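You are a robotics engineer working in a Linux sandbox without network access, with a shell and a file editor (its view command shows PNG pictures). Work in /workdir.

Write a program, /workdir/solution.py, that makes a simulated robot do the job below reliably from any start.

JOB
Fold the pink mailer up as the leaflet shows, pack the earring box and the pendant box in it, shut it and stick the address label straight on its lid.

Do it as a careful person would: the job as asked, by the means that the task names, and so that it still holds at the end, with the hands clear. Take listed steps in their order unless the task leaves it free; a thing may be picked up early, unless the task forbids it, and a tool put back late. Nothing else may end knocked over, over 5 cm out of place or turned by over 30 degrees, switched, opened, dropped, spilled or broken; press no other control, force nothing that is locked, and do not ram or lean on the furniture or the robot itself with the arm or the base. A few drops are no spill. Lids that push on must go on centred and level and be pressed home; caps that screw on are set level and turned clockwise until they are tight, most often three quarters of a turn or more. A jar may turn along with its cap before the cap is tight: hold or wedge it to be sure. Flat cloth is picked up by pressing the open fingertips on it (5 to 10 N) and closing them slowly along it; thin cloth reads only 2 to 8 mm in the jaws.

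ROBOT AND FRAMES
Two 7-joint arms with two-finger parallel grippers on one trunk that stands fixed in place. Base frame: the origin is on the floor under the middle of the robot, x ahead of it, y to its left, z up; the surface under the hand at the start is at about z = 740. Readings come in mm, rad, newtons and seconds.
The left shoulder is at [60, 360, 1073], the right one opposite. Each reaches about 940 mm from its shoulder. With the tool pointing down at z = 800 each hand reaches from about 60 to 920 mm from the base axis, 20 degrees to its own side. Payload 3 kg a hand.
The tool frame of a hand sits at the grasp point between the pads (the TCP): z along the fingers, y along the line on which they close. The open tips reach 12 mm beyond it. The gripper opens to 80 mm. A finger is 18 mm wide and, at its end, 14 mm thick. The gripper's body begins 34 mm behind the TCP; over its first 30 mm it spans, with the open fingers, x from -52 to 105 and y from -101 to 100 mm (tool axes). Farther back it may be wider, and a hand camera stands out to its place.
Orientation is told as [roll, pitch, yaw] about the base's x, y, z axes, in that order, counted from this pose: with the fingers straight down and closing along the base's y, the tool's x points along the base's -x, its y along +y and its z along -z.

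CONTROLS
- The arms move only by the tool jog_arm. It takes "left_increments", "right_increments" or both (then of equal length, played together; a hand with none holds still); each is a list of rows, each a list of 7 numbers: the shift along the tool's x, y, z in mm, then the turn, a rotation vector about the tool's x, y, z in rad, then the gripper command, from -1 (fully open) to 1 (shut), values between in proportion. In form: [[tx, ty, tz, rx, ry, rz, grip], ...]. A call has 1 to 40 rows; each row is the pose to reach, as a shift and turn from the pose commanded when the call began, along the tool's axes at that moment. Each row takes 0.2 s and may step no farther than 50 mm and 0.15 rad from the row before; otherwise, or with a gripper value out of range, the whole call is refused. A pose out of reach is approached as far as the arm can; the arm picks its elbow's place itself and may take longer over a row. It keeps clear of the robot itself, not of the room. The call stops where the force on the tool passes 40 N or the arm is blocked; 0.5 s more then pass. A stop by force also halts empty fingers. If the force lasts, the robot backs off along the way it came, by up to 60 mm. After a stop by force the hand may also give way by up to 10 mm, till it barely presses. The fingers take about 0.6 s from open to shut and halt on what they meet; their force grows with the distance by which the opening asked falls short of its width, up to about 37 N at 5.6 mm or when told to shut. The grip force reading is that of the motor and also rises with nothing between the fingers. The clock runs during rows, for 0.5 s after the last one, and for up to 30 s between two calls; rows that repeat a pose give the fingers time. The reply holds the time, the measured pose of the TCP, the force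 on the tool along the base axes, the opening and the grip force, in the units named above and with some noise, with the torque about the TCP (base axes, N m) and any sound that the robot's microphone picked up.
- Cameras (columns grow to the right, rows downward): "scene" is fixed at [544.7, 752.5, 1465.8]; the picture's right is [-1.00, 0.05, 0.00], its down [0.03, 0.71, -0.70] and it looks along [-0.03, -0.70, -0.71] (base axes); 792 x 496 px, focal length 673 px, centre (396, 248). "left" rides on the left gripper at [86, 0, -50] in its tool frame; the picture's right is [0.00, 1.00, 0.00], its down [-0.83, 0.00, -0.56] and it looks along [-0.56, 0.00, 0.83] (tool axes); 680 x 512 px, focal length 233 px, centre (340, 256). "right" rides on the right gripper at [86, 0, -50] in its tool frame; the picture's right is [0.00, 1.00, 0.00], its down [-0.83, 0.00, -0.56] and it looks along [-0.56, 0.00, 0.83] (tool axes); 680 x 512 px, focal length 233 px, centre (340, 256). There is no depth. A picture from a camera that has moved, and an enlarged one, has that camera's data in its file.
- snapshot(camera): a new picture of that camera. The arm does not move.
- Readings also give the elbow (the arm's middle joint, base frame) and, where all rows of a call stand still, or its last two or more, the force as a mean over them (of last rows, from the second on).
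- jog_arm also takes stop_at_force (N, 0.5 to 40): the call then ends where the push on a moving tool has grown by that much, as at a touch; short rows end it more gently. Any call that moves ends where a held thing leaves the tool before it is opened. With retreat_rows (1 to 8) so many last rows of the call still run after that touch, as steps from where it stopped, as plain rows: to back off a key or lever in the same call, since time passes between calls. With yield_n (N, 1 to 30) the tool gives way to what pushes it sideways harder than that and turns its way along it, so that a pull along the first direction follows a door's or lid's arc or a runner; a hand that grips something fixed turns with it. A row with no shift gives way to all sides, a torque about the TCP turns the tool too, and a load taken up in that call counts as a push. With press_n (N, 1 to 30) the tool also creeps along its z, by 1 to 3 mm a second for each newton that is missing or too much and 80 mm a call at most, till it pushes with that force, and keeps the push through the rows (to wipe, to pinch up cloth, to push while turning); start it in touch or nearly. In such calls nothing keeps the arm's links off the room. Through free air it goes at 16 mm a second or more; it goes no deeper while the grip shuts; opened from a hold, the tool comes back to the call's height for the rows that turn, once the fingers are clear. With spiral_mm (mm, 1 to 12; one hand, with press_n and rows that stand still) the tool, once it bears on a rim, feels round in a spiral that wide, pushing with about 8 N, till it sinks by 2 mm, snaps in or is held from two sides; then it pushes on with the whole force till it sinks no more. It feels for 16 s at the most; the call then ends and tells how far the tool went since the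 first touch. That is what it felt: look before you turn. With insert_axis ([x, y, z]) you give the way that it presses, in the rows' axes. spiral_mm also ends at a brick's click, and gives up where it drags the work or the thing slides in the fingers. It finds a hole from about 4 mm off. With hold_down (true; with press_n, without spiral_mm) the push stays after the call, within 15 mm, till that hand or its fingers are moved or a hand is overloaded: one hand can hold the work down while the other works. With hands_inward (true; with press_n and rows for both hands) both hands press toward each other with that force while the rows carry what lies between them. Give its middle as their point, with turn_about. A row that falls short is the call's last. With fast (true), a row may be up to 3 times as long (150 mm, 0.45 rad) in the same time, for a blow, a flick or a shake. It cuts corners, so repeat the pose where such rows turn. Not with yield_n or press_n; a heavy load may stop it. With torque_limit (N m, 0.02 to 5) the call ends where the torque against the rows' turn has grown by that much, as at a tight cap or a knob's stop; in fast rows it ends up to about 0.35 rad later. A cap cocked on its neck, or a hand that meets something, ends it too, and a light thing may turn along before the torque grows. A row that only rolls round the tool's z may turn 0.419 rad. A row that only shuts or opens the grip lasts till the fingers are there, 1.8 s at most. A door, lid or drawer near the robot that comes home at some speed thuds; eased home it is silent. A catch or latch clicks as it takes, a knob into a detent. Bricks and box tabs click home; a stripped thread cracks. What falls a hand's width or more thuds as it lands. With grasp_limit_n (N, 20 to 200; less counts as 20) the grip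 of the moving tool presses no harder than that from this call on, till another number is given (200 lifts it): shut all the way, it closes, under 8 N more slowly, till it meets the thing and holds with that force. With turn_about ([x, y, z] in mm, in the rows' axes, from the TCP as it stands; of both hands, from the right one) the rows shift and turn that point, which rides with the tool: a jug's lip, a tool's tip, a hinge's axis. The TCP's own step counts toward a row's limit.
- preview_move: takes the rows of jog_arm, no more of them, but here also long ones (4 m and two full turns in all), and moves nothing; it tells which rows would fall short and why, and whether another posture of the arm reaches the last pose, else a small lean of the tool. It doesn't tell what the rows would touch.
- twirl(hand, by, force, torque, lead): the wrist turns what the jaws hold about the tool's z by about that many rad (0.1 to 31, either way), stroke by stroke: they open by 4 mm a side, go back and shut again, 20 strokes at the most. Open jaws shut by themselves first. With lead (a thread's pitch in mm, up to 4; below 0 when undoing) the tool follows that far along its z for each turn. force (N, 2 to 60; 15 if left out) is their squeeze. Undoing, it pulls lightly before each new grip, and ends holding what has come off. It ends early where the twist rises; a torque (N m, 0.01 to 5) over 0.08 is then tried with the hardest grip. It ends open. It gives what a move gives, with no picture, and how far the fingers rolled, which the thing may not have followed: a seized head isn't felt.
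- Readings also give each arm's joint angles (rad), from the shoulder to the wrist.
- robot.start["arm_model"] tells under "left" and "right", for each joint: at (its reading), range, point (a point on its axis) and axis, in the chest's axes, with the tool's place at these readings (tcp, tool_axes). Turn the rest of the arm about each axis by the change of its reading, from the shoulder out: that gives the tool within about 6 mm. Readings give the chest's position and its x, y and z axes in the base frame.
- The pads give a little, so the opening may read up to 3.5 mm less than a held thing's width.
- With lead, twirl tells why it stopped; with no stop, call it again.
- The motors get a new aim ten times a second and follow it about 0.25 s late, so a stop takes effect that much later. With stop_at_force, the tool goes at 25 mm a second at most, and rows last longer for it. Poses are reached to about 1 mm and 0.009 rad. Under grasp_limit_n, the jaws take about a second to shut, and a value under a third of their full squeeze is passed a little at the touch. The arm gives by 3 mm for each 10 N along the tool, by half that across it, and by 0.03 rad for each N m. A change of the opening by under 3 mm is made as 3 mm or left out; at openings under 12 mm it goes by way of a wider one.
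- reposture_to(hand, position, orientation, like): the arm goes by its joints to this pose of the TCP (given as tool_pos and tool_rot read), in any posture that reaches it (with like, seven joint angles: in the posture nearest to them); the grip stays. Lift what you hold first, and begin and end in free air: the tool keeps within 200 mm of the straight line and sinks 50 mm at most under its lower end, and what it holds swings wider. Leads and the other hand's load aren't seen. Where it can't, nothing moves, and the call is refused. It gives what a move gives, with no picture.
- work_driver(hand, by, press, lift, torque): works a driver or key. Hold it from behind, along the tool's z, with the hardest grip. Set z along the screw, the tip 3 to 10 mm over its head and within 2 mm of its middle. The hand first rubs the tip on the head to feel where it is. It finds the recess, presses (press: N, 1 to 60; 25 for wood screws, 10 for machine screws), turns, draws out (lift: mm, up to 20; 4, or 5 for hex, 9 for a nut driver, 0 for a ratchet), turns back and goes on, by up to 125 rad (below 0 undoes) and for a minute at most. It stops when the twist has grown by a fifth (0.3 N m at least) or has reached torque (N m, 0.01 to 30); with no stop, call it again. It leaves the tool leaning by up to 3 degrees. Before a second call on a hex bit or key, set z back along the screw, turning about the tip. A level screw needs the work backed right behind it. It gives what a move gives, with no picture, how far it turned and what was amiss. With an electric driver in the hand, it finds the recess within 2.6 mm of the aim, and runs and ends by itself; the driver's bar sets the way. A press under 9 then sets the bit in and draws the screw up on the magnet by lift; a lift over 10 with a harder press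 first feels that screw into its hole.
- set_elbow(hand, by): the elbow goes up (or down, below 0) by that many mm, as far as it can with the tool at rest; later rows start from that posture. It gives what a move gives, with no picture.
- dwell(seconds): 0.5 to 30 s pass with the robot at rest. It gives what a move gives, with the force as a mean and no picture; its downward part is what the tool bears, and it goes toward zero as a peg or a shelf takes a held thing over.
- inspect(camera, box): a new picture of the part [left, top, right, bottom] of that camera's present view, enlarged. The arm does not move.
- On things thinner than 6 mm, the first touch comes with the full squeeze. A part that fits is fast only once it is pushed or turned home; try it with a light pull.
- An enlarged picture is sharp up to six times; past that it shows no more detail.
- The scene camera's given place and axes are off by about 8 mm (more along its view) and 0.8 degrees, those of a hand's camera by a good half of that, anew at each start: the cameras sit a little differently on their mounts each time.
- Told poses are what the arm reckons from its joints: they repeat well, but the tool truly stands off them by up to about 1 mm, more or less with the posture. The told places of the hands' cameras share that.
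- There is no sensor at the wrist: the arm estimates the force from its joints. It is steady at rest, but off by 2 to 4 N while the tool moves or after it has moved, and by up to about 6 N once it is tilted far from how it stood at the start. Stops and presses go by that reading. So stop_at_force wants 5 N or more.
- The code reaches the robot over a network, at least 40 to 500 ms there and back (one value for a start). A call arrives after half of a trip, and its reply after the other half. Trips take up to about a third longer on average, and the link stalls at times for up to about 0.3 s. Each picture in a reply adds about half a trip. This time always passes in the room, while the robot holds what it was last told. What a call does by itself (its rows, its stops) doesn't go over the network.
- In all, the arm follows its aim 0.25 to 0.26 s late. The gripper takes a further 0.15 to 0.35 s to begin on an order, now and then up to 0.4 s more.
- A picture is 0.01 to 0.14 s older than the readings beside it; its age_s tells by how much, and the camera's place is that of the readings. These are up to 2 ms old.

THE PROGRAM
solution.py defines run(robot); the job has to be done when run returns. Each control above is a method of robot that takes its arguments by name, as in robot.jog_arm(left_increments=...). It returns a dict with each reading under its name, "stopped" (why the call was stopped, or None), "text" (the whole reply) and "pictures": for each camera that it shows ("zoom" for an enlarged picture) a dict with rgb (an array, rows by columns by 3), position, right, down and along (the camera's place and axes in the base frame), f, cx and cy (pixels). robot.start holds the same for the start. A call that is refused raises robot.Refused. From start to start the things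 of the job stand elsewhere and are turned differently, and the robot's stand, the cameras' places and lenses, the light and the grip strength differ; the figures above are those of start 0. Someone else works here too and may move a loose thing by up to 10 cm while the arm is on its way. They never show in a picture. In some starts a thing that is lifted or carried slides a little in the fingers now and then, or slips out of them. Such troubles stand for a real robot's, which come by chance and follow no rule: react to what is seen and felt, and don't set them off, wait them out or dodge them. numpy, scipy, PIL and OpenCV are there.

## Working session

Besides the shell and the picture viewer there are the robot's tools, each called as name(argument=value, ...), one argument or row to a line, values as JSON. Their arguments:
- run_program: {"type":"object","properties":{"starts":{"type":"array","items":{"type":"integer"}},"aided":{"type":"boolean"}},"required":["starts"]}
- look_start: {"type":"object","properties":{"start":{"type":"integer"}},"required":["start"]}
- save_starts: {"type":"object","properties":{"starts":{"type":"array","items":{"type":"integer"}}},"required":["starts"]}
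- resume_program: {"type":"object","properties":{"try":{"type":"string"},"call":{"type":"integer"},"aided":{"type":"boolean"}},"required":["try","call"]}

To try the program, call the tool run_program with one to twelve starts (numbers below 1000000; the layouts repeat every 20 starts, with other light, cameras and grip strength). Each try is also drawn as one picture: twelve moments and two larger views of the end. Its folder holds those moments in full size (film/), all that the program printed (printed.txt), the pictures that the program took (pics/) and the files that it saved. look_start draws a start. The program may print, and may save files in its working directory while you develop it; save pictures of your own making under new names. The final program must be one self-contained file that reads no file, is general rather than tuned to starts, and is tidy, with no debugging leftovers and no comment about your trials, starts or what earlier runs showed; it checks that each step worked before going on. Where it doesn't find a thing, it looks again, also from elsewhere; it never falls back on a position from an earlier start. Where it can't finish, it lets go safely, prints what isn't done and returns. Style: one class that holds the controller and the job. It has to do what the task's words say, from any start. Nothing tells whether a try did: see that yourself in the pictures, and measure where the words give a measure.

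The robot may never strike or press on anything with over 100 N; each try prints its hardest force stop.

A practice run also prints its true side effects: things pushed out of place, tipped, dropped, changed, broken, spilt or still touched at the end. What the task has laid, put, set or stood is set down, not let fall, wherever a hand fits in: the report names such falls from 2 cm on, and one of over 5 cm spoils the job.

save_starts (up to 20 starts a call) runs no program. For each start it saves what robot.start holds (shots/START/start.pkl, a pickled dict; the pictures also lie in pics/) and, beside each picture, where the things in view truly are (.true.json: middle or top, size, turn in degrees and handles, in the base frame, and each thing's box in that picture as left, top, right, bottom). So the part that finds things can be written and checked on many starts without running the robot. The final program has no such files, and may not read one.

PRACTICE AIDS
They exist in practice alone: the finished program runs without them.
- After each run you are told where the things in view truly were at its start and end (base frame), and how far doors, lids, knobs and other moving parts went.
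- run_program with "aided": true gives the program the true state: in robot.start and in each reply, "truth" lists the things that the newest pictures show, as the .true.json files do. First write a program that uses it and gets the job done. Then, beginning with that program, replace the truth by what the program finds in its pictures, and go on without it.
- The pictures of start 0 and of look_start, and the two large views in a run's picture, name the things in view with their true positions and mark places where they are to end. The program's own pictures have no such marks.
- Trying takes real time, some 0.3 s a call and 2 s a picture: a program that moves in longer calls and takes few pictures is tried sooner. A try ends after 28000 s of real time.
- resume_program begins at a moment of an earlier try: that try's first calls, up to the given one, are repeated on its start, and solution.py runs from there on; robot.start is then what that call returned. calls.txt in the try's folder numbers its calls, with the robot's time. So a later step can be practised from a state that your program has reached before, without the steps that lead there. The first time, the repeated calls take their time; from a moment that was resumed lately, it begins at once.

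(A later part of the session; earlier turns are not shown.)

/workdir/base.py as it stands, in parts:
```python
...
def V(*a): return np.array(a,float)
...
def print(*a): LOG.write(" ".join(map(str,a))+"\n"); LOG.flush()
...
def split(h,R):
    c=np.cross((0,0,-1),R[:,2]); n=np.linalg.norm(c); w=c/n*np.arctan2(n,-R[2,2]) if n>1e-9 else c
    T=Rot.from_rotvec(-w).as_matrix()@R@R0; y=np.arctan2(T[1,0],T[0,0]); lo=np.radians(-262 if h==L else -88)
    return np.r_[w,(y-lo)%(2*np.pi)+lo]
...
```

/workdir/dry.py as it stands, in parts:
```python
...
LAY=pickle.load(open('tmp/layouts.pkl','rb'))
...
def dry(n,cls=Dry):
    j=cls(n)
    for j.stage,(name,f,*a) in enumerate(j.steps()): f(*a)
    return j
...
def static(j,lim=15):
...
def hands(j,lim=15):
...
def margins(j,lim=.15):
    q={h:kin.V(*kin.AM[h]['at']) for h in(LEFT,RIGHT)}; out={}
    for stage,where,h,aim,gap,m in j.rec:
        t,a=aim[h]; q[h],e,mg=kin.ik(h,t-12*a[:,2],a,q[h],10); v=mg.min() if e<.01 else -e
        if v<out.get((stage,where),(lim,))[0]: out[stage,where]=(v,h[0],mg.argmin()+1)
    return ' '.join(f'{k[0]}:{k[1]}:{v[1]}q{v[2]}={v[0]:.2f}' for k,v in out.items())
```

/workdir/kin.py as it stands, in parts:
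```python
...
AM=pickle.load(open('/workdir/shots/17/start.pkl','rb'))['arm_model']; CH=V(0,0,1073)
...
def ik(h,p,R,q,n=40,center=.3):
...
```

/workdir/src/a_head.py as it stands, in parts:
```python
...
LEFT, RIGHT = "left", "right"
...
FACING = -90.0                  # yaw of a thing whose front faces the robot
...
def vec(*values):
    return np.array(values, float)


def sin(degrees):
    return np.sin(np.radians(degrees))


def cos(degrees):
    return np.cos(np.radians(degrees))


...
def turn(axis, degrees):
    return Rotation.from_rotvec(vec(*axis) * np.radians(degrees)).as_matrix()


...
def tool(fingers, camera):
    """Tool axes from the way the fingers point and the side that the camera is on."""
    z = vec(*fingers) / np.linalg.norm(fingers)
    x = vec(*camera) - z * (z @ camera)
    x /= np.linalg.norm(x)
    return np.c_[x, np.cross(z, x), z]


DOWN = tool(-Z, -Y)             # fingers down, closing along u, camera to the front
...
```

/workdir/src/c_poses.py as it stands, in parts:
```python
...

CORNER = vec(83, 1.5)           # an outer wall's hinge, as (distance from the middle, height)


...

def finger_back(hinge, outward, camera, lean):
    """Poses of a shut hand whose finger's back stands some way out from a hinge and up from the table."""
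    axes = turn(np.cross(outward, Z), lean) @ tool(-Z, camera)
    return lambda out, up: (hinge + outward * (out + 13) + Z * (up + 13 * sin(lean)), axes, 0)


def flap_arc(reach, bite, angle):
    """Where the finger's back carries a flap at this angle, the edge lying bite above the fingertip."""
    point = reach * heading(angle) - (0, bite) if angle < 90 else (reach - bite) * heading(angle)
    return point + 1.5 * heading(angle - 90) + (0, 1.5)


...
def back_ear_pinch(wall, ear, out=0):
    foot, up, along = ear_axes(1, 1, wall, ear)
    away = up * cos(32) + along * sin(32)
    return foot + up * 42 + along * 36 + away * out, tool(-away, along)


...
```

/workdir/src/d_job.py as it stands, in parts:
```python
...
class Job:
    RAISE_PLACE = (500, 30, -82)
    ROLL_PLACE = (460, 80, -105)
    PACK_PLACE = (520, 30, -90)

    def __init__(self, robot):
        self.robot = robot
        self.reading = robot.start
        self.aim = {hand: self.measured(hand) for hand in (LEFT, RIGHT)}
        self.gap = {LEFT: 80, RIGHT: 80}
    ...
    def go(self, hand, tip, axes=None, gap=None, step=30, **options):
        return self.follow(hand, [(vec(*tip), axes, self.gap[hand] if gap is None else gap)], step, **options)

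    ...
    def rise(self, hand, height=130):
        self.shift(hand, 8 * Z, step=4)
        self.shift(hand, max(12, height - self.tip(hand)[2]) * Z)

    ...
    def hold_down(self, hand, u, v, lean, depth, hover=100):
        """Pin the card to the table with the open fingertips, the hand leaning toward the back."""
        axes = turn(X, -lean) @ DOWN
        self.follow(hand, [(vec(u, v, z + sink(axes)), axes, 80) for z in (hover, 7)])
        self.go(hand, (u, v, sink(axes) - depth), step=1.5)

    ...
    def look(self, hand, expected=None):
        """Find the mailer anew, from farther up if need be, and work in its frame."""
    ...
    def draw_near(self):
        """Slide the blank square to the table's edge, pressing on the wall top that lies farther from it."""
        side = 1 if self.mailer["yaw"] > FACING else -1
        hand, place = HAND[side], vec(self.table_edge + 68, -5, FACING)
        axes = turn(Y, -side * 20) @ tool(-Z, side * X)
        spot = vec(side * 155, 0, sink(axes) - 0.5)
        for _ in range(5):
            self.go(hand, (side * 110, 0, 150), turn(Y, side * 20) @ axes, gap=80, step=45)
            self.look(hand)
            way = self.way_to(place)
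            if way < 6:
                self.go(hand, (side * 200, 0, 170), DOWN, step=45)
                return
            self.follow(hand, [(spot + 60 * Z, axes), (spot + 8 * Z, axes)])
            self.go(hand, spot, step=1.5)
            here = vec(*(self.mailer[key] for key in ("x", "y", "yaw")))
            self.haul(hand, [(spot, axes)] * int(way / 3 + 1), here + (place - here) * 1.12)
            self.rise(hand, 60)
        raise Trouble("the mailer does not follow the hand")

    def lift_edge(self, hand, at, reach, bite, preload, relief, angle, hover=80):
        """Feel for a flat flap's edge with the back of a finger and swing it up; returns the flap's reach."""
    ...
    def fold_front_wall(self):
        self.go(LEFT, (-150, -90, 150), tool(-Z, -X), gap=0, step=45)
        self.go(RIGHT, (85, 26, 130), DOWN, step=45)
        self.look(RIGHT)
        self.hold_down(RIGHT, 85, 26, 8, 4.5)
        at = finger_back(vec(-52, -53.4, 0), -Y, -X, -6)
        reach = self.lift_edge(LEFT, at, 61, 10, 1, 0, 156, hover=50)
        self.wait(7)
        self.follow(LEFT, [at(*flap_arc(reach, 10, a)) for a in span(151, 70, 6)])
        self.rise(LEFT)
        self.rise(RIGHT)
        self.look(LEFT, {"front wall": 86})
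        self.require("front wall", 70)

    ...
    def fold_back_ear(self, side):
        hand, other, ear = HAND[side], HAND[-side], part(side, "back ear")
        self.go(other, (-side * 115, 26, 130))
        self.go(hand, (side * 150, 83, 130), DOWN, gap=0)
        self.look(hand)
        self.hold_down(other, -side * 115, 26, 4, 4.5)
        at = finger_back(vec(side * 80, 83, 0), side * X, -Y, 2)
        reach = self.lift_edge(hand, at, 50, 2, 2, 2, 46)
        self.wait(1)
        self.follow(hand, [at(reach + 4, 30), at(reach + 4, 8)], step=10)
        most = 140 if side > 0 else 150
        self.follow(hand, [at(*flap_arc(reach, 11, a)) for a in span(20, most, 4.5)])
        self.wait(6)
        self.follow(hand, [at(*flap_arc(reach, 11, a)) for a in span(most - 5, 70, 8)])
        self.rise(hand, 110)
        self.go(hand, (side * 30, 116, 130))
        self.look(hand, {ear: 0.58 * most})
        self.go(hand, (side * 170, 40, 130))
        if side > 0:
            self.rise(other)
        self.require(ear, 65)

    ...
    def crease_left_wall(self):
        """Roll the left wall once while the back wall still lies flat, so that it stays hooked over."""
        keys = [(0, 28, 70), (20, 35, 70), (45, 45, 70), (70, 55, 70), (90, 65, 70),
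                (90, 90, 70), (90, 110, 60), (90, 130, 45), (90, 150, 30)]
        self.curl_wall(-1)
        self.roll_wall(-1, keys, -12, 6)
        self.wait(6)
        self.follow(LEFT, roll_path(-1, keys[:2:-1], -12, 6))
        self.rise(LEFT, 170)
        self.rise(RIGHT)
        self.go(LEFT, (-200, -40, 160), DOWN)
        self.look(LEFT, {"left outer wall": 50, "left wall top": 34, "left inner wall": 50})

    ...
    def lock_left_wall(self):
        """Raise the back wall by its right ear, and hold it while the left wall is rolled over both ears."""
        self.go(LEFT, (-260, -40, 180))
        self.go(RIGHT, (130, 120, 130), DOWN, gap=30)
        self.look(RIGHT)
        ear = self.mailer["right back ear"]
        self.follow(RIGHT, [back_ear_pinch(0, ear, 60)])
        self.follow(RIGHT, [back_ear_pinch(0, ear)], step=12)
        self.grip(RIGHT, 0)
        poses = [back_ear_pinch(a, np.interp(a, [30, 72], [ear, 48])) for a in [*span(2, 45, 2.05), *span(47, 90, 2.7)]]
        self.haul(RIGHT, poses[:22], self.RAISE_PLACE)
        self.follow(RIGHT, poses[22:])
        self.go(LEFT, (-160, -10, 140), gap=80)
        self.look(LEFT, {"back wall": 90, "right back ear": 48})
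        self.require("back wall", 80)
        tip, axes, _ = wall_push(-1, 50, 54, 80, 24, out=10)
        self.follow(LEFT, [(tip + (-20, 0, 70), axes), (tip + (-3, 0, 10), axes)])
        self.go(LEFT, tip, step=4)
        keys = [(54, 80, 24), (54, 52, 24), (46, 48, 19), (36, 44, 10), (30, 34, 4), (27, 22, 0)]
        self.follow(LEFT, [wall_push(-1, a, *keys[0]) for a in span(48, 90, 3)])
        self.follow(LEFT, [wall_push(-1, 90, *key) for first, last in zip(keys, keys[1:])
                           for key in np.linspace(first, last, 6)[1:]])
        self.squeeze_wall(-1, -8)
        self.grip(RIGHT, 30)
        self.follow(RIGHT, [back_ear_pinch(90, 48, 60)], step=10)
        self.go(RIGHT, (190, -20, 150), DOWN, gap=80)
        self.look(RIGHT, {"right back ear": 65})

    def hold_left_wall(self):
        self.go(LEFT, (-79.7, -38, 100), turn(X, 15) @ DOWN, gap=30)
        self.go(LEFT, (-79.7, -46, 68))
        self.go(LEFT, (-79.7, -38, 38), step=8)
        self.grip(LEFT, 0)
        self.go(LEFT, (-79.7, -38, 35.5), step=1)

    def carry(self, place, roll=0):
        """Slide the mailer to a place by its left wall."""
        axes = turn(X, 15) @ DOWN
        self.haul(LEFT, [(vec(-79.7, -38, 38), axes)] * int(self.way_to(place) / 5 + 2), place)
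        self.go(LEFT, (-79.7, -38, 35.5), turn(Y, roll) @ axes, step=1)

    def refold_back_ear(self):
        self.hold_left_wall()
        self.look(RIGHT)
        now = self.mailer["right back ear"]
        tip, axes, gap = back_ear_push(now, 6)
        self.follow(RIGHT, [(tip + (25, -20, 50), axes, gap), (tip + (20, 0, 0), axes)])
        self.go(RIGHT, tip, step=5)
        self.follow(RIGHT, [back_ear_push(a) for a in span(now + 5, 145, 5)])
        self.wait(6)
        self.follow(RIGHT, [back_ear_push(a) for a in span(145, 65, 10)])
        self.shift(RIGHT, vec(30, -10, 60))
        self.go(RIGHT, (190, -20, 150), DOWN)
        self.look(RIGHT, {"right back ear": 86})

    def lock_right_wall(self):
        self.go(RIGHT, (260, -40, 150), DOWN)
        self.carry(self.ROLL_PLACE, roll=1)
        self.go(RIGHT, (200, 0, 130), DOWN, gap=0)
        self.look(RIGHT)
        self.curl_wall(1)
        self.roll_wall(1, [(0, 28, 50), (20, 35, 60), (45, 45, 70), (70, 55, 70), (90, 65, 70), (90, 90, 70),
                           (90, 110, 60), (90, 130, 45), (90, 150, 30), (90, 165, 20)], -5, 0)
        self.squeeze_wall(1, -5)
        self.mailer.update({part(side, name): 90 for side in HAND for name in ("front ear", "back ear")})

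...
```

View /workdir/start0/pics/000_scene.png

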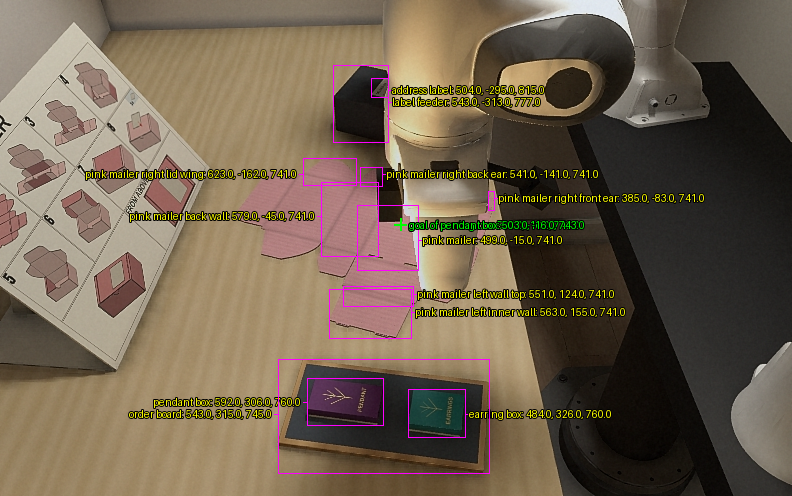

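```bash
cd /workdir; cat > /tmp/k.py <<'E'
from dry import *
for n in range(20):
    L=LAY[n]; print(n,*[f"{k.split()[-1][:4]}{np.round(vec(*L[k])[[0,1,3]]).astype(int)}" for k in ('pink mailer','label feeder','address label','order board','pendant box','earring box')])
E
./k; grep -n "def st_\|def lift\|def hold" base.py
```

```text
0 mail[ 499  -15 -111] feed[ 543 -313 -115] labe[ 504 -295 -115] boar[ 543  315 -101] box[ 592  306 -101] box[ 484  326 -101]
1 mail[489 -33 -53] feed[ 560 -333 -108] labe[ 519 -320 -108] boar[540 289 -89] box[590 290 -89] box[480 288 -89]
2 mail[476 -40 -73] feed[ 585 -311  -65] labe[ 546 -328  -65] boar[549 324 -98] box[599 317 -98] box[490 332 -98]
3 mail[493 -17 -85] feed[ 567 -289  -62] labe[ 529 -309  -62] boar[561 338 -72] box[609 353 -72] box[504 319 -72]
4 mail[515  -1 -78] feed[ 601 -325 -112] labe[ 561 -309 -112] boar[ 566  283 -105] box[ 614  269 -105] box[ 508  299 -105]
5 mail[474 -27 -89] feed[ 603 -299  -59] labe[ 566 -322  -59] boar[ 545  289 -100] box[ 594  280 -100] box[ 486  299 -100]
6 mail[486   5 -65] feed[ 529 -311  -79] labe[ 487 -319  -79] boar[546 332 -66] box[591 353 -66] box[491 308 -66]
7 mail[491 -16 -67] feed[ 578 -302  -74] labe[ 536 -314  -74] boar[562 298 -89] box[612 299 -89] box[502 297 -89]
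8 mail[494  24 -63] feed[ 605 -304  -84] labe[ 563 -308  -84] boar[ 561  330 -112] box[ 608  311 -112] box[ 506  353 -112]
9 mail[504  39 -77] feed[ 533 -314  -68] labe[ 493 -330  -68] boar[547 338 -87] box[597 341 -87] box[487 335 -87]
10 mail[487 -14 -85] feed[ 566 -303 -103] labe[ 524 -294 -103] boar[564 319 -78] box[613 329 -78] box[505 306 -78]
11 mail[ 511   27 -109] feed[ 582 -333  -75] labe[ 540 -343  -75] boar[513 329 -75] box[561 342 -75] box[455 313 -75]
12 mail[473 -28 -69] feed[ 597 -294  -65] labe[ 558 -312  -65] boar[ 589  328 -114] box[ 635  307 -114] box[ 534  352 -114]
13 mail[505  15 -96] feed[ 541 -310  -61] labe[ 504 -331  -61] boar[ 583  338 -100] box[ 632  329 -100] box[ 524  349 -100]
14 mail[ 511  -32 -104] feed[ 581 -313  -99] labe[ 538 -306  -99] boar[ 553  337 -103] box[ 602  326 -103] box[ 495  351 -103]
15 mail[ 510  -30 -100] feed[ 601 -322 -105] labe[ 560 -311 -105] boar[542 316 -99] box[592 309 -99] box[483 325 -99]
16 mail[473  -6 -65] feed[ 585 -308 -102] labe[ 543 -299 -102] boar[549 334 -86] box[599 338 -86] box[489 330 -86]
17 mail[478  -8 -93] feed[ 573 -323  -87] labe[ 530 -325  -87] boar[559 320 -87] box[609 323 -87] box[499 317 -87]
18 mail[ 510   23 -113] feed[ 559 -322  -77] labe[ 517 -332  -77] boar[564 330 -97] box[614 324 -97] box[504 337 -97]
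19 mail[487  14 -93] feed[ 553 -301 -103] labe[ 512 -291 -103] boar[551 315 -78] box[600 325 -78] box[492 302 -78]
129:def hold(b,h,p,R,grip=1,z=-3,top=3,hi=90):
176:def lift(b,h,H,n,r,cam,a1,c=2,pre=2,side=0,hi=50,split=0,relief=0,lean=2):
244:def st_front(b,a1=156):
248:def st_fear(b,sg,e1=150):
258:def st_hold(b,sg):
260:def st_bear(b,sg,a1=150):
269:def st_curl(b,sg):
273:def st_hook(b,sg,end=9):
282:def st_unhook(b,sg,K,kw):
284:def st_raise(b):
291:def st_push(b,sg=-1,lam=24):
317:def st_pack(b,name,u,v=2):
336:def st_wing(b,sg,f1=162):
342:def st_shut(b,a0=55):
```

```bash
cd /workdir; python3 - <<'E'
import re
p='src/c_poses.py'; s=open(p).read()
a=s.index('def finger_back'); b=s.index('def flap_arc')
s=s[:a]+'''def finger_face(hinge, outward, camera, lean, gap=0):
    """Poses that put a shut finger's back, or an open hand's outer pad, so far out from a hinge and up."""
    tilt = turn(np.cross(outward, Z), lean)
    middle = hinge + tilt @ outward * (-gap / 2 if gap else 13)
    return lambda out, up: (middle + outward * out + Z * up, tilt @ tool(-Z, camera), gap)


'''+s[b:]
s=s.replace("Where the finger's back carries","Where a finger's face carries")
open(p,'w').write(s)
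p='src/d_job.py'; s=open(p).read()
s=s.replace('finger_back(','finger_face(')
s=s.replace('''        self.go(other, (-side * 115, 26, 130))
        self.go(hand, (side * 150, 83, 130), DOWN, gap=0)
        self.look(hand)
        self.hold_down(other, -side * 115, 26, 4, 4.5)
        at = finger_face(vec(side * 80, 83, 0), side * X, -Y, 2)
        reach = self.lift_edge(hand, at, 50, 2, 2, 2, 46)
''','''        self.go(other, (-side * 122, 26, 130))
        self.go(hand, (side * 110, 83, 130), DOWN, gap=80)
        self.look(hand)
        self.hold_down(other, -side * 122, 26, 4, 4.5)
        at = finger_face(vec(side * 80, 83, 0), side * X, -Y, -5, 80)
        reach = self.lift_edge(hand, at, 50, 1, 2, 2, 46)
''')
s=s.replace('vec(self.table_edge + 68, -5, FACING)','vec(self.table_edge + 68, -18, FACING)')
s=s.replace('''        self.hold_left_wall()
        self.look(RIGHT)
''','''        self.hold_left_wall()
        self.carry(self.ROLL_PLACE, roll=1)
        self.look(RIGHT)
''')
s=s.replace('''        self.go(RIGHT, (260, -40, 150), DOWN)
        self.carry(self.ROLL_PLACE, roll=1)
''','')
open(p,'w').write(s)
E
cat > /tmp/k.py <<'E'
from dry import *
j=dry(0); print(len(j.rec)); print('hands',hands(j)); print('ik',margins(j))
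for n in range(20): print(n,static(dry(n)))
E
./k
```

```text
2146
hands 4:lift_edge:789:body-body=8 4:fold_back_ear:838:body-body=13 4:fold_back_ear:840:body-wrist=-2 4:fold_back_ear:842:body-wrist=0 4:fold_back_ear:843:body-body=7 6:lift_edge:789:body-body=8 6:fold_back_ear:838:body-body=13 6:fold_back_ear:840:body-wrist=-5 6:fold_back_ear:842:body-wrist=-3 6:fold_back_ear:843:body-body=7 7:roll_wall:865:body-body=7 7:crease_left_wall:874:body-body=7 8:lock_left_wall:912:body-body=9 9:refold_back_ear:941:body-body=-1 9:refold_back_ear:943:body-body=-1 10:roll_wall:865:body-body=4 10:squeeze_wall:883:body-body=4 10:squeeze_wall:884:body-body=4 10:squeeze_wall:885:body-body=4 10:squeeze_wall:886:body-body=4 10:squeeze_wall:887:body-body=4 17:stick_label:1085:body-body=14
ik 9:refold_back_ear:939:rq7=0.01 9:refold_back_ear:940:rq7=0.07 14:fold_wing:999:rq6=0.06 14:fold_wing:1001:rq6=0.14
0 4:feeder/body=10@778 6:label/body=14@630 7:board/f1=8@863 7:label/body=15@876 17:feeder/f1=3@1070
1 7:board/f1=2@777 17:feeder/f1=3@1070
2 7:board/f1=10@864 17:feeder/f1=3@1070
3 1:feeder-card/=2@761 8:feeder/body=0@899 17:feeder/f1=3@1070
4 17:feeder/f1=3@1070
5 7:board/f1=9@864 8:feeder/body=6@898 17:feeder/f1=3@1070
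6 17:feeder/f1=3@1070
7 8:feeder/body=14@898 17:feeder/f1=3@1070
8 17:feeder/f1=3@1070
9 17:feeder/f1=3@1070
10 4:feeder/body=9@778 17:feeder/f1=3@1070
11 7:earring/f1=13@863 7:board/f1=6@863 17:feeder/f1=3@1070
12 8:feeder/body=5@898 17:feeder/f1=3@1070
13 17:feeder/f1=3@1070
14 17:feeder/f1=3@1070
15 7:board/f1=8@863 17:feeder/f1=3@1070
16 17:feeder/f1=3@1070
17 17:feeder/f1=3@1070
18 17:feeder/f1=3@1070
19 1:board-card/=5@761 4:feeder/body=7@778 6:label/body=15@630 17:feeder/f1=3@1070
```

```bash
cd /workdir; python3 - <<'E'
p='src/d_job.py'; s=open(p).read()
s=s.replace('vec(self.table_edge + 68, -18, FACING)','vec(self.table_edge + 76, -6, FACING + 9)')
s=s.replace("at = finger_face(vec(side * 80, 83, 0), side * X, -Y, -5, 80)","at = finger_face(vec(side * 80, 83, 0), side * X, -Y, -6, 44)")
s=s.replace("self.go(hand, (side * 110, 83, 130), DOWN, gap=80)","self.go(hand, (side * 110, 83, 130), DOWN, gap=44)")
s=s.replace('''        self.hold_down(other, -side * 122, 26, 4, 4.5)''','''        self.hold_down(other, -side * 122, 20, 0, 4.5)''').replace("(-side * 122, 26, 130)","(-side * 122, 20, 130)")
open(p,'w').write(s)
E
./k | sed 's/17:feeder.f1=3@1070//'
```

```text
2156
hands 2:lift_edge:789:body-body=15 2:fold_front_wall:801:body-body=15 7:roll_wall:865:body-body=-5 7:crease_left_wall:874:body-body=-5 8:lock_left_wall:912:body-body=9 9:refold_back_ear:941:body-body=-1 9:refold_back_ear:943:body-body=-1 10:roll_wall:865:body-body=4 10:squeeze_wall:883:body-body=4 10:squeeze_wall:884:body-body=4 10:squeeze_wall:885:body-body=4 10:squeeze_wall:886:body-body=4 10:squeeze_wall:887:body-body=4 17:stick_label:1085:body-body=14
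ik 2:fold_front_wall:794:lq4=0.14 2:lift_edge:777:lq4=0.15 7:roll_wall:863:lq4=0.08 7:crease_left_wall:877:lq4=0.15 8:lock_left_wall:894:lq4=0.06 8:lock_left_wall:898:rq4=-0.02 8:lock_left_wall:899:rq2=-0.27 8:lock_left_wall:900:rq2=-0.27 8:haul:640:rq2=-1.11 8:lock_left_wall:903:rq2=-1.93 8:lock_left_wall:904:lq4=0.10 8:lock_left_wall:915:rq2=-1.93 8:lock_left_wall:916:rq2=-2.00 8:lock_left_wall:917:rq2=-1.93 9:refold_back_ear:939:rq2=-2.16 9:refold_back_ear:940:rq2=-2.17 9:refold_back_ear:941:rq2=-2.15 9:refold_back_ear:943:rq2=-2.14 9:refold_back_ear:944:rq2=-2.15 9:refold_back_ear:945:rq2=-2.09 10:lock_right_wall:949:rq2=-1.80 10:lift_edge:777:rq2=-1.94 10:lift_edge:778:rq2=-1.95 10:lift_edge:781:rq2=-1.95 10:lift_edge:789:rq2=-1.95 10:curl_wall:856:rq2=-1.91 10:curl_wall:857:rq2=-1.90 10:roll_wall:863:rq2=-1.99 10:roll_wall:864:rq2=-1.99 10:roll_wall:865:rq2=-1.99 10:squeeze_wall:883:rq2=-1.75 10:squeeze_wall:884:rq2=-1.75 10:squeeze_wall:885:rq2=-1.75 10:squeeze_wall:886:rq2=-1.74 10:squeeze_wall:887:rq2=-1.73 11:set_square:958:rq2=-1.91 14:fold_tuck_and_wing:1012:rq2=-1.91 14:fold_tuck_and_wing:1013:rq2=-1.74 14:fold_tuck_and_wing:1014:rq2=-1.72 14:fold_tuck_and_wing:1016:rq2=-1.67 14:fold_tuck_and_wing:1017:rq2=-1.74 14:fold_wing:997:rq2=-1.68 14:fold_wing:998:rq2=-1.32 14:fold_wing:999:rq2=-2.36 14:fold_wing:1001:rq2=-2.35 14:fold_wing:1002:rq2=-1.75 15:fold_left_wing:1023:rq2=-2.99 15:fold_left_wing:1024:rq2=-3.03 15:fold_left_wing:1025:rq2=-3.03 15:fold_left_wing:1026:rq2=-3.01 15:fold_left_wing:1030:rq2=-3.01 15:fold_left_wing:1031:rq2=-3.00 15:fold_left_wing:1032:rq2=-3.00 16:shut_lid:1036:rq2=-2.81 16:shut_lid:1040:rq2=-1.74 16:shut_lid:1041:rq2=-2.25 16:shut_lid:1044:rq2=-2.26 16:shut_lid:1047:rq2=-1.51 16:shut_lid:1048:rq2=-1.51 16:shut_lid:1049:rq2=-1.49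 16:shut_lid:1050:rq2=-1.48 16:shut_lid:1051:rq2=-1.64 16:park:623:rq2=-1.85 17:close_in:738:rq2=-1.85 17:close_in:744:rq2=-1.83 17:stick_label:1067:rq2=-2.74 17:stick_label:1069:rq2=-3.02 17:stick_label:1070:rq2=-3.06 17:stick_label:1072:rq2=-2.95 17:stick_label:1073:rq2=-2.95 17:stick_label:1078:rq1=-4.77 17:stick_label:1079:rq1=-4.72 17:stick_label:1082:rq1=-4.81 17:stick_label:1083:rq1=-4.87 17:stick_label:1087:rq1=-4.57 17:stick_label:1088:rq1=-5.03 17:stick_label:1089:rq1=-4.35 17:stick_label:1090:rq1=-4.78 17:stick_label:1093:rq1=-4.25 17:park:623:rq1=-4.35
0 6:feeder/body=14@629 7:feeder/body=14@876 
1 
2 
3 1:feeder-card/=2@761 4:feeder/body=11@778 
4 
5 
6 
7 
8 
9 
10 4:feeder/body=14@778 
11 
12 
13 
14 
15 
16 
17 
18 
19 1:board-card/=5@761 6:feeder/body=8@629 7:feeder/body=8@876 
```

```bash
cd /workdir; cat kin.py; sed -n 240,300p base.py; cat > /tmp/k.py <<'E'
from dry import *
j=dry(0)
q={h:kin.V(*kin.AM[h]['at']) for h in(LEFT,RIGHT)}; last=None
np.set_printoptions(precision=2)
for stage,where,h,aim,gap,m in j.rec:
    t,a=aim[h]; q[h],e,mg=kin.ik(h,t-12*a[:,2],a,q[h],10)
    if stage==8 and h==RIGHT and where.endswith(('895','898','899')): print(where,t.round(),q[h],round(e,3),split(h,a))
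E
./k
```

```text
import pickle,numpy as np
from scipy.spatial.transform import Rotation as Rot
RESUME=None
exec(open('/workdir/base.py').read().replace('LOG=open("log.txt","w")','').replace('def print(','def print_('))
AM=pickle.load(open('/workdir/shots/17/start.pkl','rb'))['arm_model']; CH=V(0,0,1073)
def rod(a,t):
    K=np.array([[0,-a[2],a[1]],[a[2],0,-a[0]],[-a[1],a[0],0]]); return np.eye(3)+np.sin(t)*K+(1-np.cos(t))*K@K
def fk(h,q):
    m=AM[h]; R=np.eye(3); p=np.zeros(3); A=[];P=[]
    for i in range(7):
        a=V(*m['axis'][i]); a/=np.linalg.norm(a); c=V(*m['point'][i])
        A.append(R@a); P.append(R@c+p+CH); Q=rod(a,q[i]-m['at'][i]); p=R@(c-Q@c)+p; R=R@Q
    return R@V(*m['tcp'])+p+CH,R@np.array(m['tool_axes']).T,np.array(A),np.array(P)
def ik(h,p,R,q,n=40,center=.3):
    rg=np.array(AM[h]['range']); q=q.copy()
    for k in range(n):
        x,Q,A,P=fk(h,q); e=np.r_[(p-x)/300,Rot.from_matrix(R@Q.T).as_rotvec()]
        J=np.r_[np.cross(A,x-P).T/300,A.T]; Ji=J.T@np.linalg.inv(J@J.T+1e-4*np.eye(6))
        g=np.exp(-(q-rg[:,0])/.25)-np.exp(-(rg[:,1]-q)/.25)
        dq=Ji@e+(np.eye(7)-Ji@J)@g*center*(k<n-5)
        q=np.clip(q+dq*min(1,.3/max(1e-9,np.abs(dq).max())),rg[:,0],rg[:,1])
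    return q,np.linalg.norm(e),np.minimum(q-rg[:,0],rg[:,1]-q)
def follow(h,poses,O=(400,-10,740),yaw=-90,show=True,n=25):
    M=rz(yaw); q=V(*AM[h]['at']); x,Q,_,_=fk(h,q); out=[]
    for j,(t,R) in enumerate(poses):
        R=M@R; p=V(*O)+M@V(*t)-12*R[:,2]
        a,b=split(h,Q),split(h,R); m=int(np.linalg.norm(b-a)/.3)+1
        for k in range(1,m+1): q,e,mg=ik(h,x+(p-x)*k/m,join(a+(b-a)*k/m),q,n)
        x,Q=p,R; out.append(mg.min() if e<.01 else -e)
        if show: print(j,q.round(2),'err %.3f margin %.2f j%d'%(e,mg.min(),mg.argmin()+1),'yaw %.0f'%np.degrees(b[3]))
    return out
np.set_printoptions(precision=2)
    m=V(*po)-uv(-lam)*gap/2
    return V(sg*m[0],v,m[1]),ry(sg*lam)@rx(fwd)@tool((0,0),(0,-1)),G(gap)
def wallpt(al,rho,off=1.5): return V(83,1.5)+rho*uv(al)+off*uv(al-90)
HN={-1:L,1:Rr}
def st_front(b,a1=156):
    hold(b,Rr,(85,26),tool((0,8),(0,-1)),grip=-1,z=-4.5,hi=30)
    pt=lift(b,L,(-52,-54.4),(0,-1),61,(-1,0),a1,c=10,side=0,lean=-6,pre=1)
    b.snap(L); b.dwell(7,L); b.path(L,[pt(a) for a in range(a1-5,69,-6)]); b.snap(L); up(b,L); up(b,Rr)
def st_fear(b,sg,e1=150):
    h,o=HN[sg],HN[-sg]; b.go(h,(sg*160,-54,130)); b.go(o,(-sg*60,165,130),tool((0,4),(0,-1))); retrue(b,h)
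    hold(b,o,(-sg*60,168),tool((0,4),(0,-1)),grip=-1,z=-3,hi=100)
    a=b.ang['fw']
    def pose(e,w0=39,a=a):
        H,w,r=earf(sg,-1,a,e); return H+w*w0+r*40,ori(-w,r)
    b.path(h,[pose(0,95)],grip=G(30)); b.path(h,[pose(0)],step=12); b.path(h,[pose(0)]*2,grip=1,tag='pinch')
    b.path(h,[pose(e,a=87) for e in np.linspace(0,e1,int(e1/5.5)+1)],tag='turn'); b.snap(h); b.dwell(6,h)
    b.path(h,[pose(e,a=87) for e in np.linspace(e1,90,11)]); b.path(h,[pose(90,a=87)]*2,grip=G(30)); b.path(h,[pose(90,95,a=87)]); b.snap(h); b.log(h,'free')
    b.go(h,(sg*170,0,130),tool((0,0),(0,-1))); up(b,o)
def st_hold(b,sg):
    b.go(HN[-sg],(-sg*115,26,130)); retrue(b,HN[sg]); hold(b,HN[-sg],(-sg*115,26),tool((0,4),(0,-1)),grip=-1,z=-4.5,hi=100)
def st_bear(b,sg,a1=150):
    h=HN[sg]
    pt=lift(b,h,(sg*80,83),(sg,0),50,(0,-1),46,hi=80,relief=2); b.snap(h); b.log(h); b.dwell(1,h)
    r=pt.r0; R,off=back((sg,0),(0,-1)); at=lambda d,z:(V(sg*(80+d),83,z)+off,None)
    b.path(h,[at(r+4,30),at(r+4,8)],step=10); b.snap(h); b.log(h,'rest')
    def p2(a,c=11):
        q=uv(a); return at(*((r*q-V(0,c) if a<90 else (r-c)*q)+V(q[1],-q[0])*1.5+V(0,1.5)))
    b.path(h,[p2(a) for a in np.linspace(20,a1,30)],tag='ear'); b.snap(h); b.dwell(6,h)
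    b.path(h,[p2(a) for a in range(a1-5,69,-8)]); up(b,h,100); b.snap(h); b.log(h,'free')
def st_curl(b,sg):
    h=HN[sg]
    pt=lift(b,h,(sg*147.3,0),(sg,0),63,(0,-1),66,hi=80,relief=3); b.dwell(4,h)
    b.go(h,b.ctip(h)+V(sg*45,0,10),step=8); up(b,h,90); b.snap(h); b.log(h)
def st_hook(b,sg,end=9):
    h=HN[sg]; kw=dict(v=-12,fwd=6)
    p,R,g=rollpose(sg,0,28,70,ds=8,**kw)
    b.go(h,p+V(0,0,70),R,grip=g); b.go(h,p); b.go(h,rollpose(sg,0,28,70,**kw)[0],step=2,tag='touch')
    K=[(0,28,70),(20,35,70),(45,45,70),(70,55,70),(90,65,70),(90,90,70),(90,110,60),(90,130,45),(90,150,30)][:end]
    b.path(h,rollpath(sg,K[:5],**kw)); b.snap(h); b.log(h)
    for i in range(4,len(K)-1):
        b.path(h,rollpath(sg,K[i:i+2],**kw),tag=str(K[i+1])); b.snap(h); b.log(h)
    return K,kw
def st_unhook(b,sg,K,kw):
    h=HN[sg]; b.dwell(6,h); b.path(h,rollpath(sg,K[:2:-1],**kw)); up(b,h,170); b.snap(h); b.log(h)
def st_raise(b):
    up(b,Rr); b.go(L,(-260,-40,180)); retrue(b,Rr)
    e=b.ang['rbe']; ep=lambda a,e,out=0: earpose(a,e,out,th=32,r0=36,w0=42)
    b.path(Rr,[((160,120,130),None),ep(0,e,60)],grip=G(30)); b.path(Rr,[ep(0,e)],step=12); b.path(Rr,[ep(0,e)]*2,grip=1,tag='pinch')
    P=lambda A:[ep(a,np.interp(a,[0,30,72,90],[e,e,48,48])) for a in A]
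    slide(b,Rr,P(np.linspace(2,45,22)),500,30,-82,tag='raise')
    b.path(Rr,P(np.linspace(47,90,17)),tag='raise'); b.snap(L); b.log(Rr)
def st_push(b,sg=-1,lam=24):
    h=HN[sg]; ph1=lambda al: wallpt(al,62)-8*uv(90-lam) if al<90-lam else wallpt(al,54)
    S=lambda po,gap,l: sidepose(sg,po,gap,l)
    p,R,g=S(ph1(50)+V(10,0),80,lam)
    b.go(h,p+V(sg*20,0,70),R,grip=g); b.go(h,p+V(sg*3,0,10)); b.go(h,p,step=4)
    b.path(h,[S(ph1(a),80,lam) for a in np.linspace(48,90,15)],tag='ph1'); b.snap(h); b.log(h)
    K=[(54,80,lam),(54,52,lam),(46,48,lam-5),(36,44,10),(30,34,4),(27,22,0)]
    for k0,k1 in zip(K,K[1:]):
        b.path(h,[S(wallpt(90,r),gap,l) for r,gap,l in np.linspace(k0,k1,6)[1:]],tag=str(k1)); b.snap(h); b.log(h)
def sweep(H,e1,e2,a,r,R,half=14):
lock_left_wall:895 [ 479. -122.  870.] [-0.43  0.23  0.91  2.45 -0.34  0.57  0.6 ] 0.0 [ 0.   -0.    0.    0.16]
lock_left_wall:895 [ 493. -121.  870.] [-0.41  0.27  0.88  2.4  -0.37  0.6   0.61] 0.0 [ 0.   -0.    0.    0.16]
lock_left_wall:895 [ 508. -120.  870.] [-0.39  0.31  0.86  2.36 -0.4   0.62  0.62] 0.0 [ 0.   -0.    0.    0.16]
lock_left_wall:895 [ 522. -119.  870.] [-0.37  0.34  0.83  2.31 -0.43  0.64  0.63] 0.0 [ 0.   -0.    0.    0.16]
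lock_left_wall:895 [ 536. -118.  870.] [-0.36  0.38  0.81  2.26 -0.45  0.66  0.63] 0.0 [ 0.   -0.    0.    0.16]
lock_left_wall:895 [ 551. -117.  870.] [-0.34  0.41  0.79  2.21 -0.47  0.69  0.63] 0.0 [ 0.   -0.    0.    0.16]
lock_left_wall:895 [ 565. -116.  870.] [-0.32  0.45  0.78  2.16 -0.48  0.71  0.62] 0.0 [ 0.   -0.    0.    0.16]
lock_left_wall:898 [ 568. -109.  861.] [-0.3   0.55  0.78  2.03 -0.42  0.89  0.56] 0.0 [-0.01  0.15  0.    0.17]
lock_left_wall:898 [ 571. -103.  852.] [-0.26  0.66  0.77  1.88 -0.38  1.07  0.51] 0.0 [-0.02  0.29  0.    0.18]
lock_left_wall:898 [574. -97. 844.] [-0.2   0.77  0.74  1.72 -0.33  1.25  0.47] 0.0 [-0.03  0.44  0.    0.19]
lock_left_wall:898 [577. -91. 835.] [-0.14  0.89  0.71  1.53 -0.29  1.44  0.43] 0.0 [-0.04  0.58  0.    0.21]
lock_left_wall:898 [580. -85. 826.] [-0.06  1.02  0.67  1.31 -0.25  1.64  0.4 ] 0.0 [-0.04  0.73  0.    0.22]
lock_left_wall:898 [583. -78. 817.] [ 0.05  1.18  0.62  1.03 -0.2   1.86  0.36] 0.0 [-0.05  0.87  0.    0.23]
lock_left_wall:898 [586. -72. 808.] [ 0.33  1.59  0.39  0.18 -0.01  2.33  0.28] 0.021 [-0.06  1.02  0.    0.24]
lock_left_wall:899 [575. -73. 802.] [0.31 1.55 0.37 0.29 0.02 2.27 0.28] 0.0 [-0.06  1.02  0.    0.24]
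lock_left_wall:899 [565. -73. 796.] [0.35 1.65 0.36 0.1  0.04 2.35 0.28] 0.001 [-0.06  1.02  0.    0.24]
lock_left_wall:899 [555. -74. 790.] [0.39 1.73 0.34 0.1  0.06 2.4  0.28] 0.196 [-0.06  1.02  0.    0.24]
lock_left_wall:899 [545. -75. 783.] [0.41 1.73 0.32 0.1  0.09 2.45 0.29] 0.229 [-0.06  1.02  0.    0.24]
lock_left_wall:899 [535. -75. 777.] [0.43 1.73 0.3  0.1  0.12 2.49 0.3 ] 0.273 [-0.06  1.02  0.    0.24]
```

```bash
cd /workdir; python3 - <<'E'
p='src/c_poses.py'; s=open(p).read()
s=s.replace('''    away = up * cos(32) + along * sin(32)
    return foot + up * 42 + along * 36 + away * out''','''    away = up * cos(TH) + along * sin(TH)
    return foot + up * 39 + along * 35 + away * out''').replace("CORNER = vec","TH=45\nCORNER = vec")
open(p,'w').write(s)
E
cat > /tmp/k.py <<'E'
import dry as D
from dry import *
for th,pl in ((42,(500,30,-82)),(48,(500,30,-82)),(48,(520,40,-82)),(48,(500,50,-90)),(55,(520,40,-82))):
    D.TH=th; Job.RAISE_PLACE=pl
    j=dry(3); j.rec=[r for r in j.rec if r[0] in (7,8,9,10)]; print(th,pl,'\n ik',margins(j,.3)[:600],'\n st',static(j),'\n hh',hands(j))
E
./k
```

```text
42 (500, 30, -82) 
 ik 7:lift_edge:778:lq4=0.20 7:lift_edge:779:lq4=0.29 7:lift_edge:790:lq4=0.28 7:curl_wall:857:lq4=0.20 7:curl_wall:858:lq4=0.19 7:roll_wall:864:lq4=0.05 7:roll_wall:866:lq4=0.18 7:crease_left_wall:878:lq4=0.15 8:lock_left_wall:895:lq4=0.06 8:lock_left_wall:904:rq6=-0.02 8:lock_left_wall:905:lq4=0.10 8:lock_left_wall:916:rq6=-0.01 8:lock_left_wall:917:rq6=0.00 8:lock_left_wall:918:rq6=0.17 9:refold_back_ear:940:rq7=0.10 9:refold_back_ear:941:rq7=0.25 
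 st  
 hh 7:roll_wall:866:body-body=-5 7:crease_left_wall:875:body-body=-5 9:refold_back_ear:942:body-body=-1 9:refold_back_ear:944:body-body=-1 10:roll_wall:866:body-body=4 10:squeeze_wall:884:body-body=4 10:squeeze_wall:885:body-body=4 10:squeeze_wall:886:body-body=4 10:squeeze_wall:887:body-body=4 10:squeeze_wall:888:body-body=4
48 (500, 30, -82) 
 ik 7:lift_edge:778:lq4=0.20 7:lift_edge:779:lq4=0.29 7:lift_edge:790:lq4=0.28 7:curl_wall:857:lq4=0.20 7:curl_wall:858:lq4=0.19 7:roll_wall:864:lq4=0.05 7:roll_wall:866:lq4=0.18 7:crease_left_wall:878:lq4=0.15 8:lock_left_wall:895:lq4=0.06 8:lock_left_wall:904:rq6=-0.16 8:lock_left_wall:905:lq4=0.10 8:lock_left_wall:916:rq6=-0.16 8:lock_left_wall:917:rq6=-0.16 8:lock_left_wall:918:rq6=0.02 9:refold_back_ear:940:rq7=0.11 9:refold_back_ear:941:rq7=0.26 
 st  
 hh 7:roll_wall:866:body-body=-5 7:crease_left_wall:875:body-body=-5 9:refold_back_ear:942:body-body=-1 9:refold_back_ear:944:body-body=-1 10:roll_wall:866:body-body=4 10:squeeze_wall:884:body-body=4 10:squeeze_wall:885:body-body=4 10:squeeze_wall:886:body-body=4 10:squeeze_wall:887:body-body=4 10:squeeze_wall:888:body-body=4
48 (520, 40, -82) 
 ik 7:lift_edge:778:lq4=0.20 7:lift_edge:779:lq4=0.29 7:lift_edge:790:lq4=0.28 7:curl_wall:857:lq4=0.20 7:curl_wall:858:lq4=0.19 7:roll_wall:864:lq4=0.05 7:roll_wall:866:lq4=0.18 7:crease_left_wall:878:lq4=0.15 8:lock_left_wall:895:lq4=0.06 8:lock_left_wall:904:rq6=-0.10 8:lock_left_wall:905:lq4=0.10 8:lock_left_wall:916:rq6=-0.10 8:lock_left_wall:917:rq6=-0.10 8:lock_left_wall:918:rq6=0.06 9:refold_back_ear:940:rq7=0.18 
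 st  
 hh 7:roll_wall:866:body-body=-5 7:crease_left_wall:875:body-body=-5 9:refold_back_ear:942:body-body=-1 9:refold_back_ear:944:body-body=-1 10:roll_wall:866:body-body=4 10:squeeze_wall:884:body-body=4 10:squeeze_wall:885:body-body=4 10:squeeze_wall:886:body-body=4 10:squeeze_wall:887:body-body=4 10:squeeze_wall:888:body-body=4
48 (500, 50, -90) 
 ik 7:lift_edge:778:lq4=0.20 7:lift_edge:779:lq4=0.29 7:lift_edge:790:lq4=0.28 7:curl_wall:857:lq4=0.20 7:curl_wall:858:lq4=0.19 7:roll_wall:864:lq4=0.05 7:roll_wall:866:lq4=0.18 7:crease_left_wall:878:lq4=0.15 8:lock_left_wall:895:lq4=0.06 8:lock_left_wall:904:rq6=-0.35 8:lock_left_wall:905:lq4=0.10 8:lock_left_wall:916:rq6=-0.35 8:lock_left_wall:917:rq6=-0.37 8:lock_left_wall:918:rq6=-0.15 9:refold_back_ear:940:rq7=0.16 
 st  
 hh 7:roll_wall:866:body-body=-5 7:crease_left_wall:875:body-body=-5 9:refold_back_ear:942:body-body=-1 9:refold_back_ear:944:body-body=-1 10:roll_wall:866:body-body=4 10:squeeze_wall:884:body-body=4 10:squeeze_wall:885:body-body=4 10:squeeze_wall:886:body-body=4 10:squeeze_wall:887:body-body=4 10:squeeze_wall:888:body-body=4
55 (520, 40, -82) 
 ik 7:lift_edge:778:lq4=0.20 7:lift_edge:779:lq4=0.29 7:lift_edge:790:lq4=0.28 7:curl_wall:857:lq4=0.20 7:curl_wall:858:lq4=0.19 7:roll_wall:864:lq4=0.05 7:roll_wall:866:lq4=0.18 7:crease_left_wall:878:lq4=0.15 8:lock_left_wall:895:lq4=0.06 8:lock_left_wall:904:rq6=-0.23 8:lock_left_wall:905:lq4=0.10 8:lock_left_wall:916:rq6=-0.23 8:lock_left_wall:917:rq6=-0.25 8:lock_left_wall:918:rq6=-0.12 9:refold_back_ear:940:rq7=0.19 
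 st  
 hh 7:roll_wall:866:body-body=-5 7:crease_left_wall:875:body-body=-5 9:refold_back_ear:942:body-body=-1 9:refold_back_ear:944:body-body=-1 10:roll_wall:866:body-body=4 10:squeeze_wall:884:body-body=4 10:squeeze_wall:885:body-body=4 10:squeeze_wall:886:body-body=4 10:squeeze_wall:887:body-body=4 10:squeeze_wall:888:body-body=4
```

```bash
cd /workdir; python3 - <<'E'
p='src/d_job.py'; s=open(p).read()
s=s.replace('vec(self.table_edge + 76, -6, FACING + 9)','vec(self.table_edge + 74, -8, FACING + 7)')
s=s.replace("self.go(LEFT, (-260, -40, 180))","self.go(LEFT, (-240, 30, 160))").replace("self.go(LEFT, (-200, -40, 160), DOWN)","self.go(LEFT, (-180, 0, 150), DOWN)").replace("self.rise(LEFT, 170)","self.rise(LEFT, 150)")
s=s.replace("self.go(LEFT, (-160, -10, 140), gap=80)","self.go(LEFT, (-170, -10, 140), gap=80)")
s=s.replace('''        self.hold_down(other, -side * 122, 20, 0, 4.5)''','''        self.hold_down(other, -side * 122, 26, 4, 4.5)''').replace("(-side * 122, 20, 130)","(-side * 122, 26, 130)")
open(p,'w').write(s)
E
cat > /tmp/k.py <<'E'
import dry as D
from dry import *
for th,pl in ((36,(500,30,-82)),(38,(510,30,-80)),(40,(515,30,-76))):
    D.TH=th; Job.RAISE_PLACE=pl
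    j=dry(3); j.rec=[r for r in j.rec if r[0] in (4,6,7,8,9,10)]; print(th,pl,'\n ik',margins(j,.3)[:600],'\n st',static(j),'\n hh',hands(j))
for n in (0,1,2,3,5,10,11,19): print(n,static(dry(n)))
E
./k
```

```text
36 (500, 30, -82) 
 ik 7:lift_edge:778:lq4=0.21 7:lift_edge:779:lq4=0.29 7:lift_edge:790:lq4=0.29 7:curl_wall:857:lq4=0.22 7:curl_wall:858:lq4=0.20 7:roll_wall:864:lq4=0.07 7:roll_wall:866:lq4=0.17 7:crease_left_wall:878:lq4=0.29 8:lock_left_wall:895:lq4=0.28 8:lock_left_wall:904:rq6=0.10 8:lock_left_wall:916:rq6=0.11 8:lock_left_wall:917:rq6=0.12 9:refold_back_ear:940:rq7=0.16 
 st 4:feeder/body=10@779 
 hh 4:fold_back_ear:841:body-body=7 4:fold_back_ear:843:body-body=7 4:fold_back_ear:844:body-body=8 6:fold_back_ear:841:body-body=7 6:fold_back_ear:843:body-body=7 6:fold_back_ear:844:body-body=8 7:roll_wall:866:body-body=7 7:crease_left_wall:875:body-body=7 8:lock_left_wall:913:body-body=12 9:refold_back_ear:942:body-body=-1 9:refold_back_ear:944:body-body=-1 10:roll_wall:866:body-body=4 10:squeeze_wall:884:body-body=4 10:squeeze_wall:885:body-body=4 10:squeeze_wall:886:body-body=4 10:squeeze_wall:887:body-body=4 10:squeeze_wall:888:body-body=4
38 (510, 30, -80) 
 ik 7:lift_edge:778:lq4=0.21 7:lift_edge:779:lq4=0.29 7:lift_edge:790:lq4=0.29 7:curl_wall:857:lq4=0.22 7:curl_wall:858:lq4=0.20 7:roll_wall:864:lq4=0.07 7:roll_wall:866:lq4=0.17 7:crease_left_wall:878:lq4=0.29 8:lock_left_wall:895:lq4=0.28 8:lock_left_wall:904:rq6=0.11 8:lock_left_wall:916:rq6=0.12 8:lock_left_wall:917:rq6=0.13 9:refold_back_ear:940:rq7=0.18 
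 st 4:feeder/body=10@779 
 hh 4:fold_back_ear:841:body-body=7 4:fold_back_ear:843:body-body=7 4:fold_back_ear:844:body-body=8 6:fold_back_ear:841:body-body=7 6:fold_back_ear:843:body-body=7 6:fold_back_ear:844:body-body=8 7:roll_wall:866:body-body=7 7:crease_left_wall:875:body-body=7 8:lock_left_wall:913:body-body=13 9:refold_back_ear:942:body-body=-1 9:refold_back_ear:944:body-body=-1 10:roll_wall:866:body-body=4 10:squeeze_wall:884:body-body=4 10:squeeze_wall:885:body-body=4 10:squeeze_wall:886:body-body=4 10:squeeze_wall:887:body-body=4 10:squeeze_wall:888:body-body=4
40 (515, 30, -76) 
 ik 7:lift_edge:778:lq4=0.21 7:lift_edge:779:lq4=0.29 7:lift_edge:790:lq4=0.29 7:curl_wall:857:lq4=0.22 7:curl_wall:858:lq4=0.20 7:roll_wall:864:lq4=0.07 7:roll_wall:866:lq4=0.17 7:crease_left_wall:878:lq4=0.29 8:lock_left_wall:895:lq4=0.28 8:lock_left_wall:904:rq6=0.15 8:lock_left_wall:916:rq6=0.16 8:lock_left_wall:917:rq6=0.17 9:refold_back_ear:940:rq7=0.19 
 st 4:feeder/body=10@779 
 hh 4:fold_back_ear:841:body-body=7 4:fold_back_ear:843:body-body=7 4:fold_back_ear:844:body-body=8 6:fold_back_ear:841:body-body=7 6:fold_back_ear:843:body-body=7 6:fold_back_ear:844:body-body=8 7:roll_wall:866:body-body=7 7:crease_left_wall:875:body-body=7 8:lock_left_wall:913:body-body=15 9:refold_back_ear:942:body-body=-1 9:refold_back_ear:944:body-body=-1 10:roll_wall:866:body-body=4 10:squeeze_wall:884:body-body=4 10:squeeze_wall:885:body-body=4 10:squeeze_wall:886:body-body=4 10:squeeze_wall:887:body-body=4 10:squeeze_wall:888:body-body=4
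0 4:feeder/body=10@779 6:feeder/body=10@631 7:feeder/body=11@877 17:feeder/f1=3@1071
1 17:feeder/f1=3@1071
2 17:feeder/f1=3@1071
3 1:feeder-card/=2@762 4:feeder/body=10@779 17:feeder/f1=3@1071
5 17:feeder/f1=3@1071
10 4:feeder/body=9@779 6:feeder/body=15@631 17:feeder/f1=3@1071
11 7:board/f1=11@778 17:feeder/f1=3@1071
19 1:board-card/=5@762 4:feeder/body=8@779 6:feeder/body=5@631 7:feeder/body=5@877 17:feeder/f1=3@1071
```

```bash
cd /workdir; sed -i 's/cos(TH)/cos(38)/; s/sin(TH)/sin(38)/; /^TH=45/d' src/c_poses.py; sed -i 's/RAISE_PLACE = (500, 30, -82)/RAISE_PLACE = (510, 30, -80)/; s/-side \* 122, 26/-side * 116, 26/; s/self.table_edge + 74, -8, FACING + 7/self.table_edge + 74, -4, FACING + 7/' src/d_job.py; ./mk2 19
```

```text
(no output)
```

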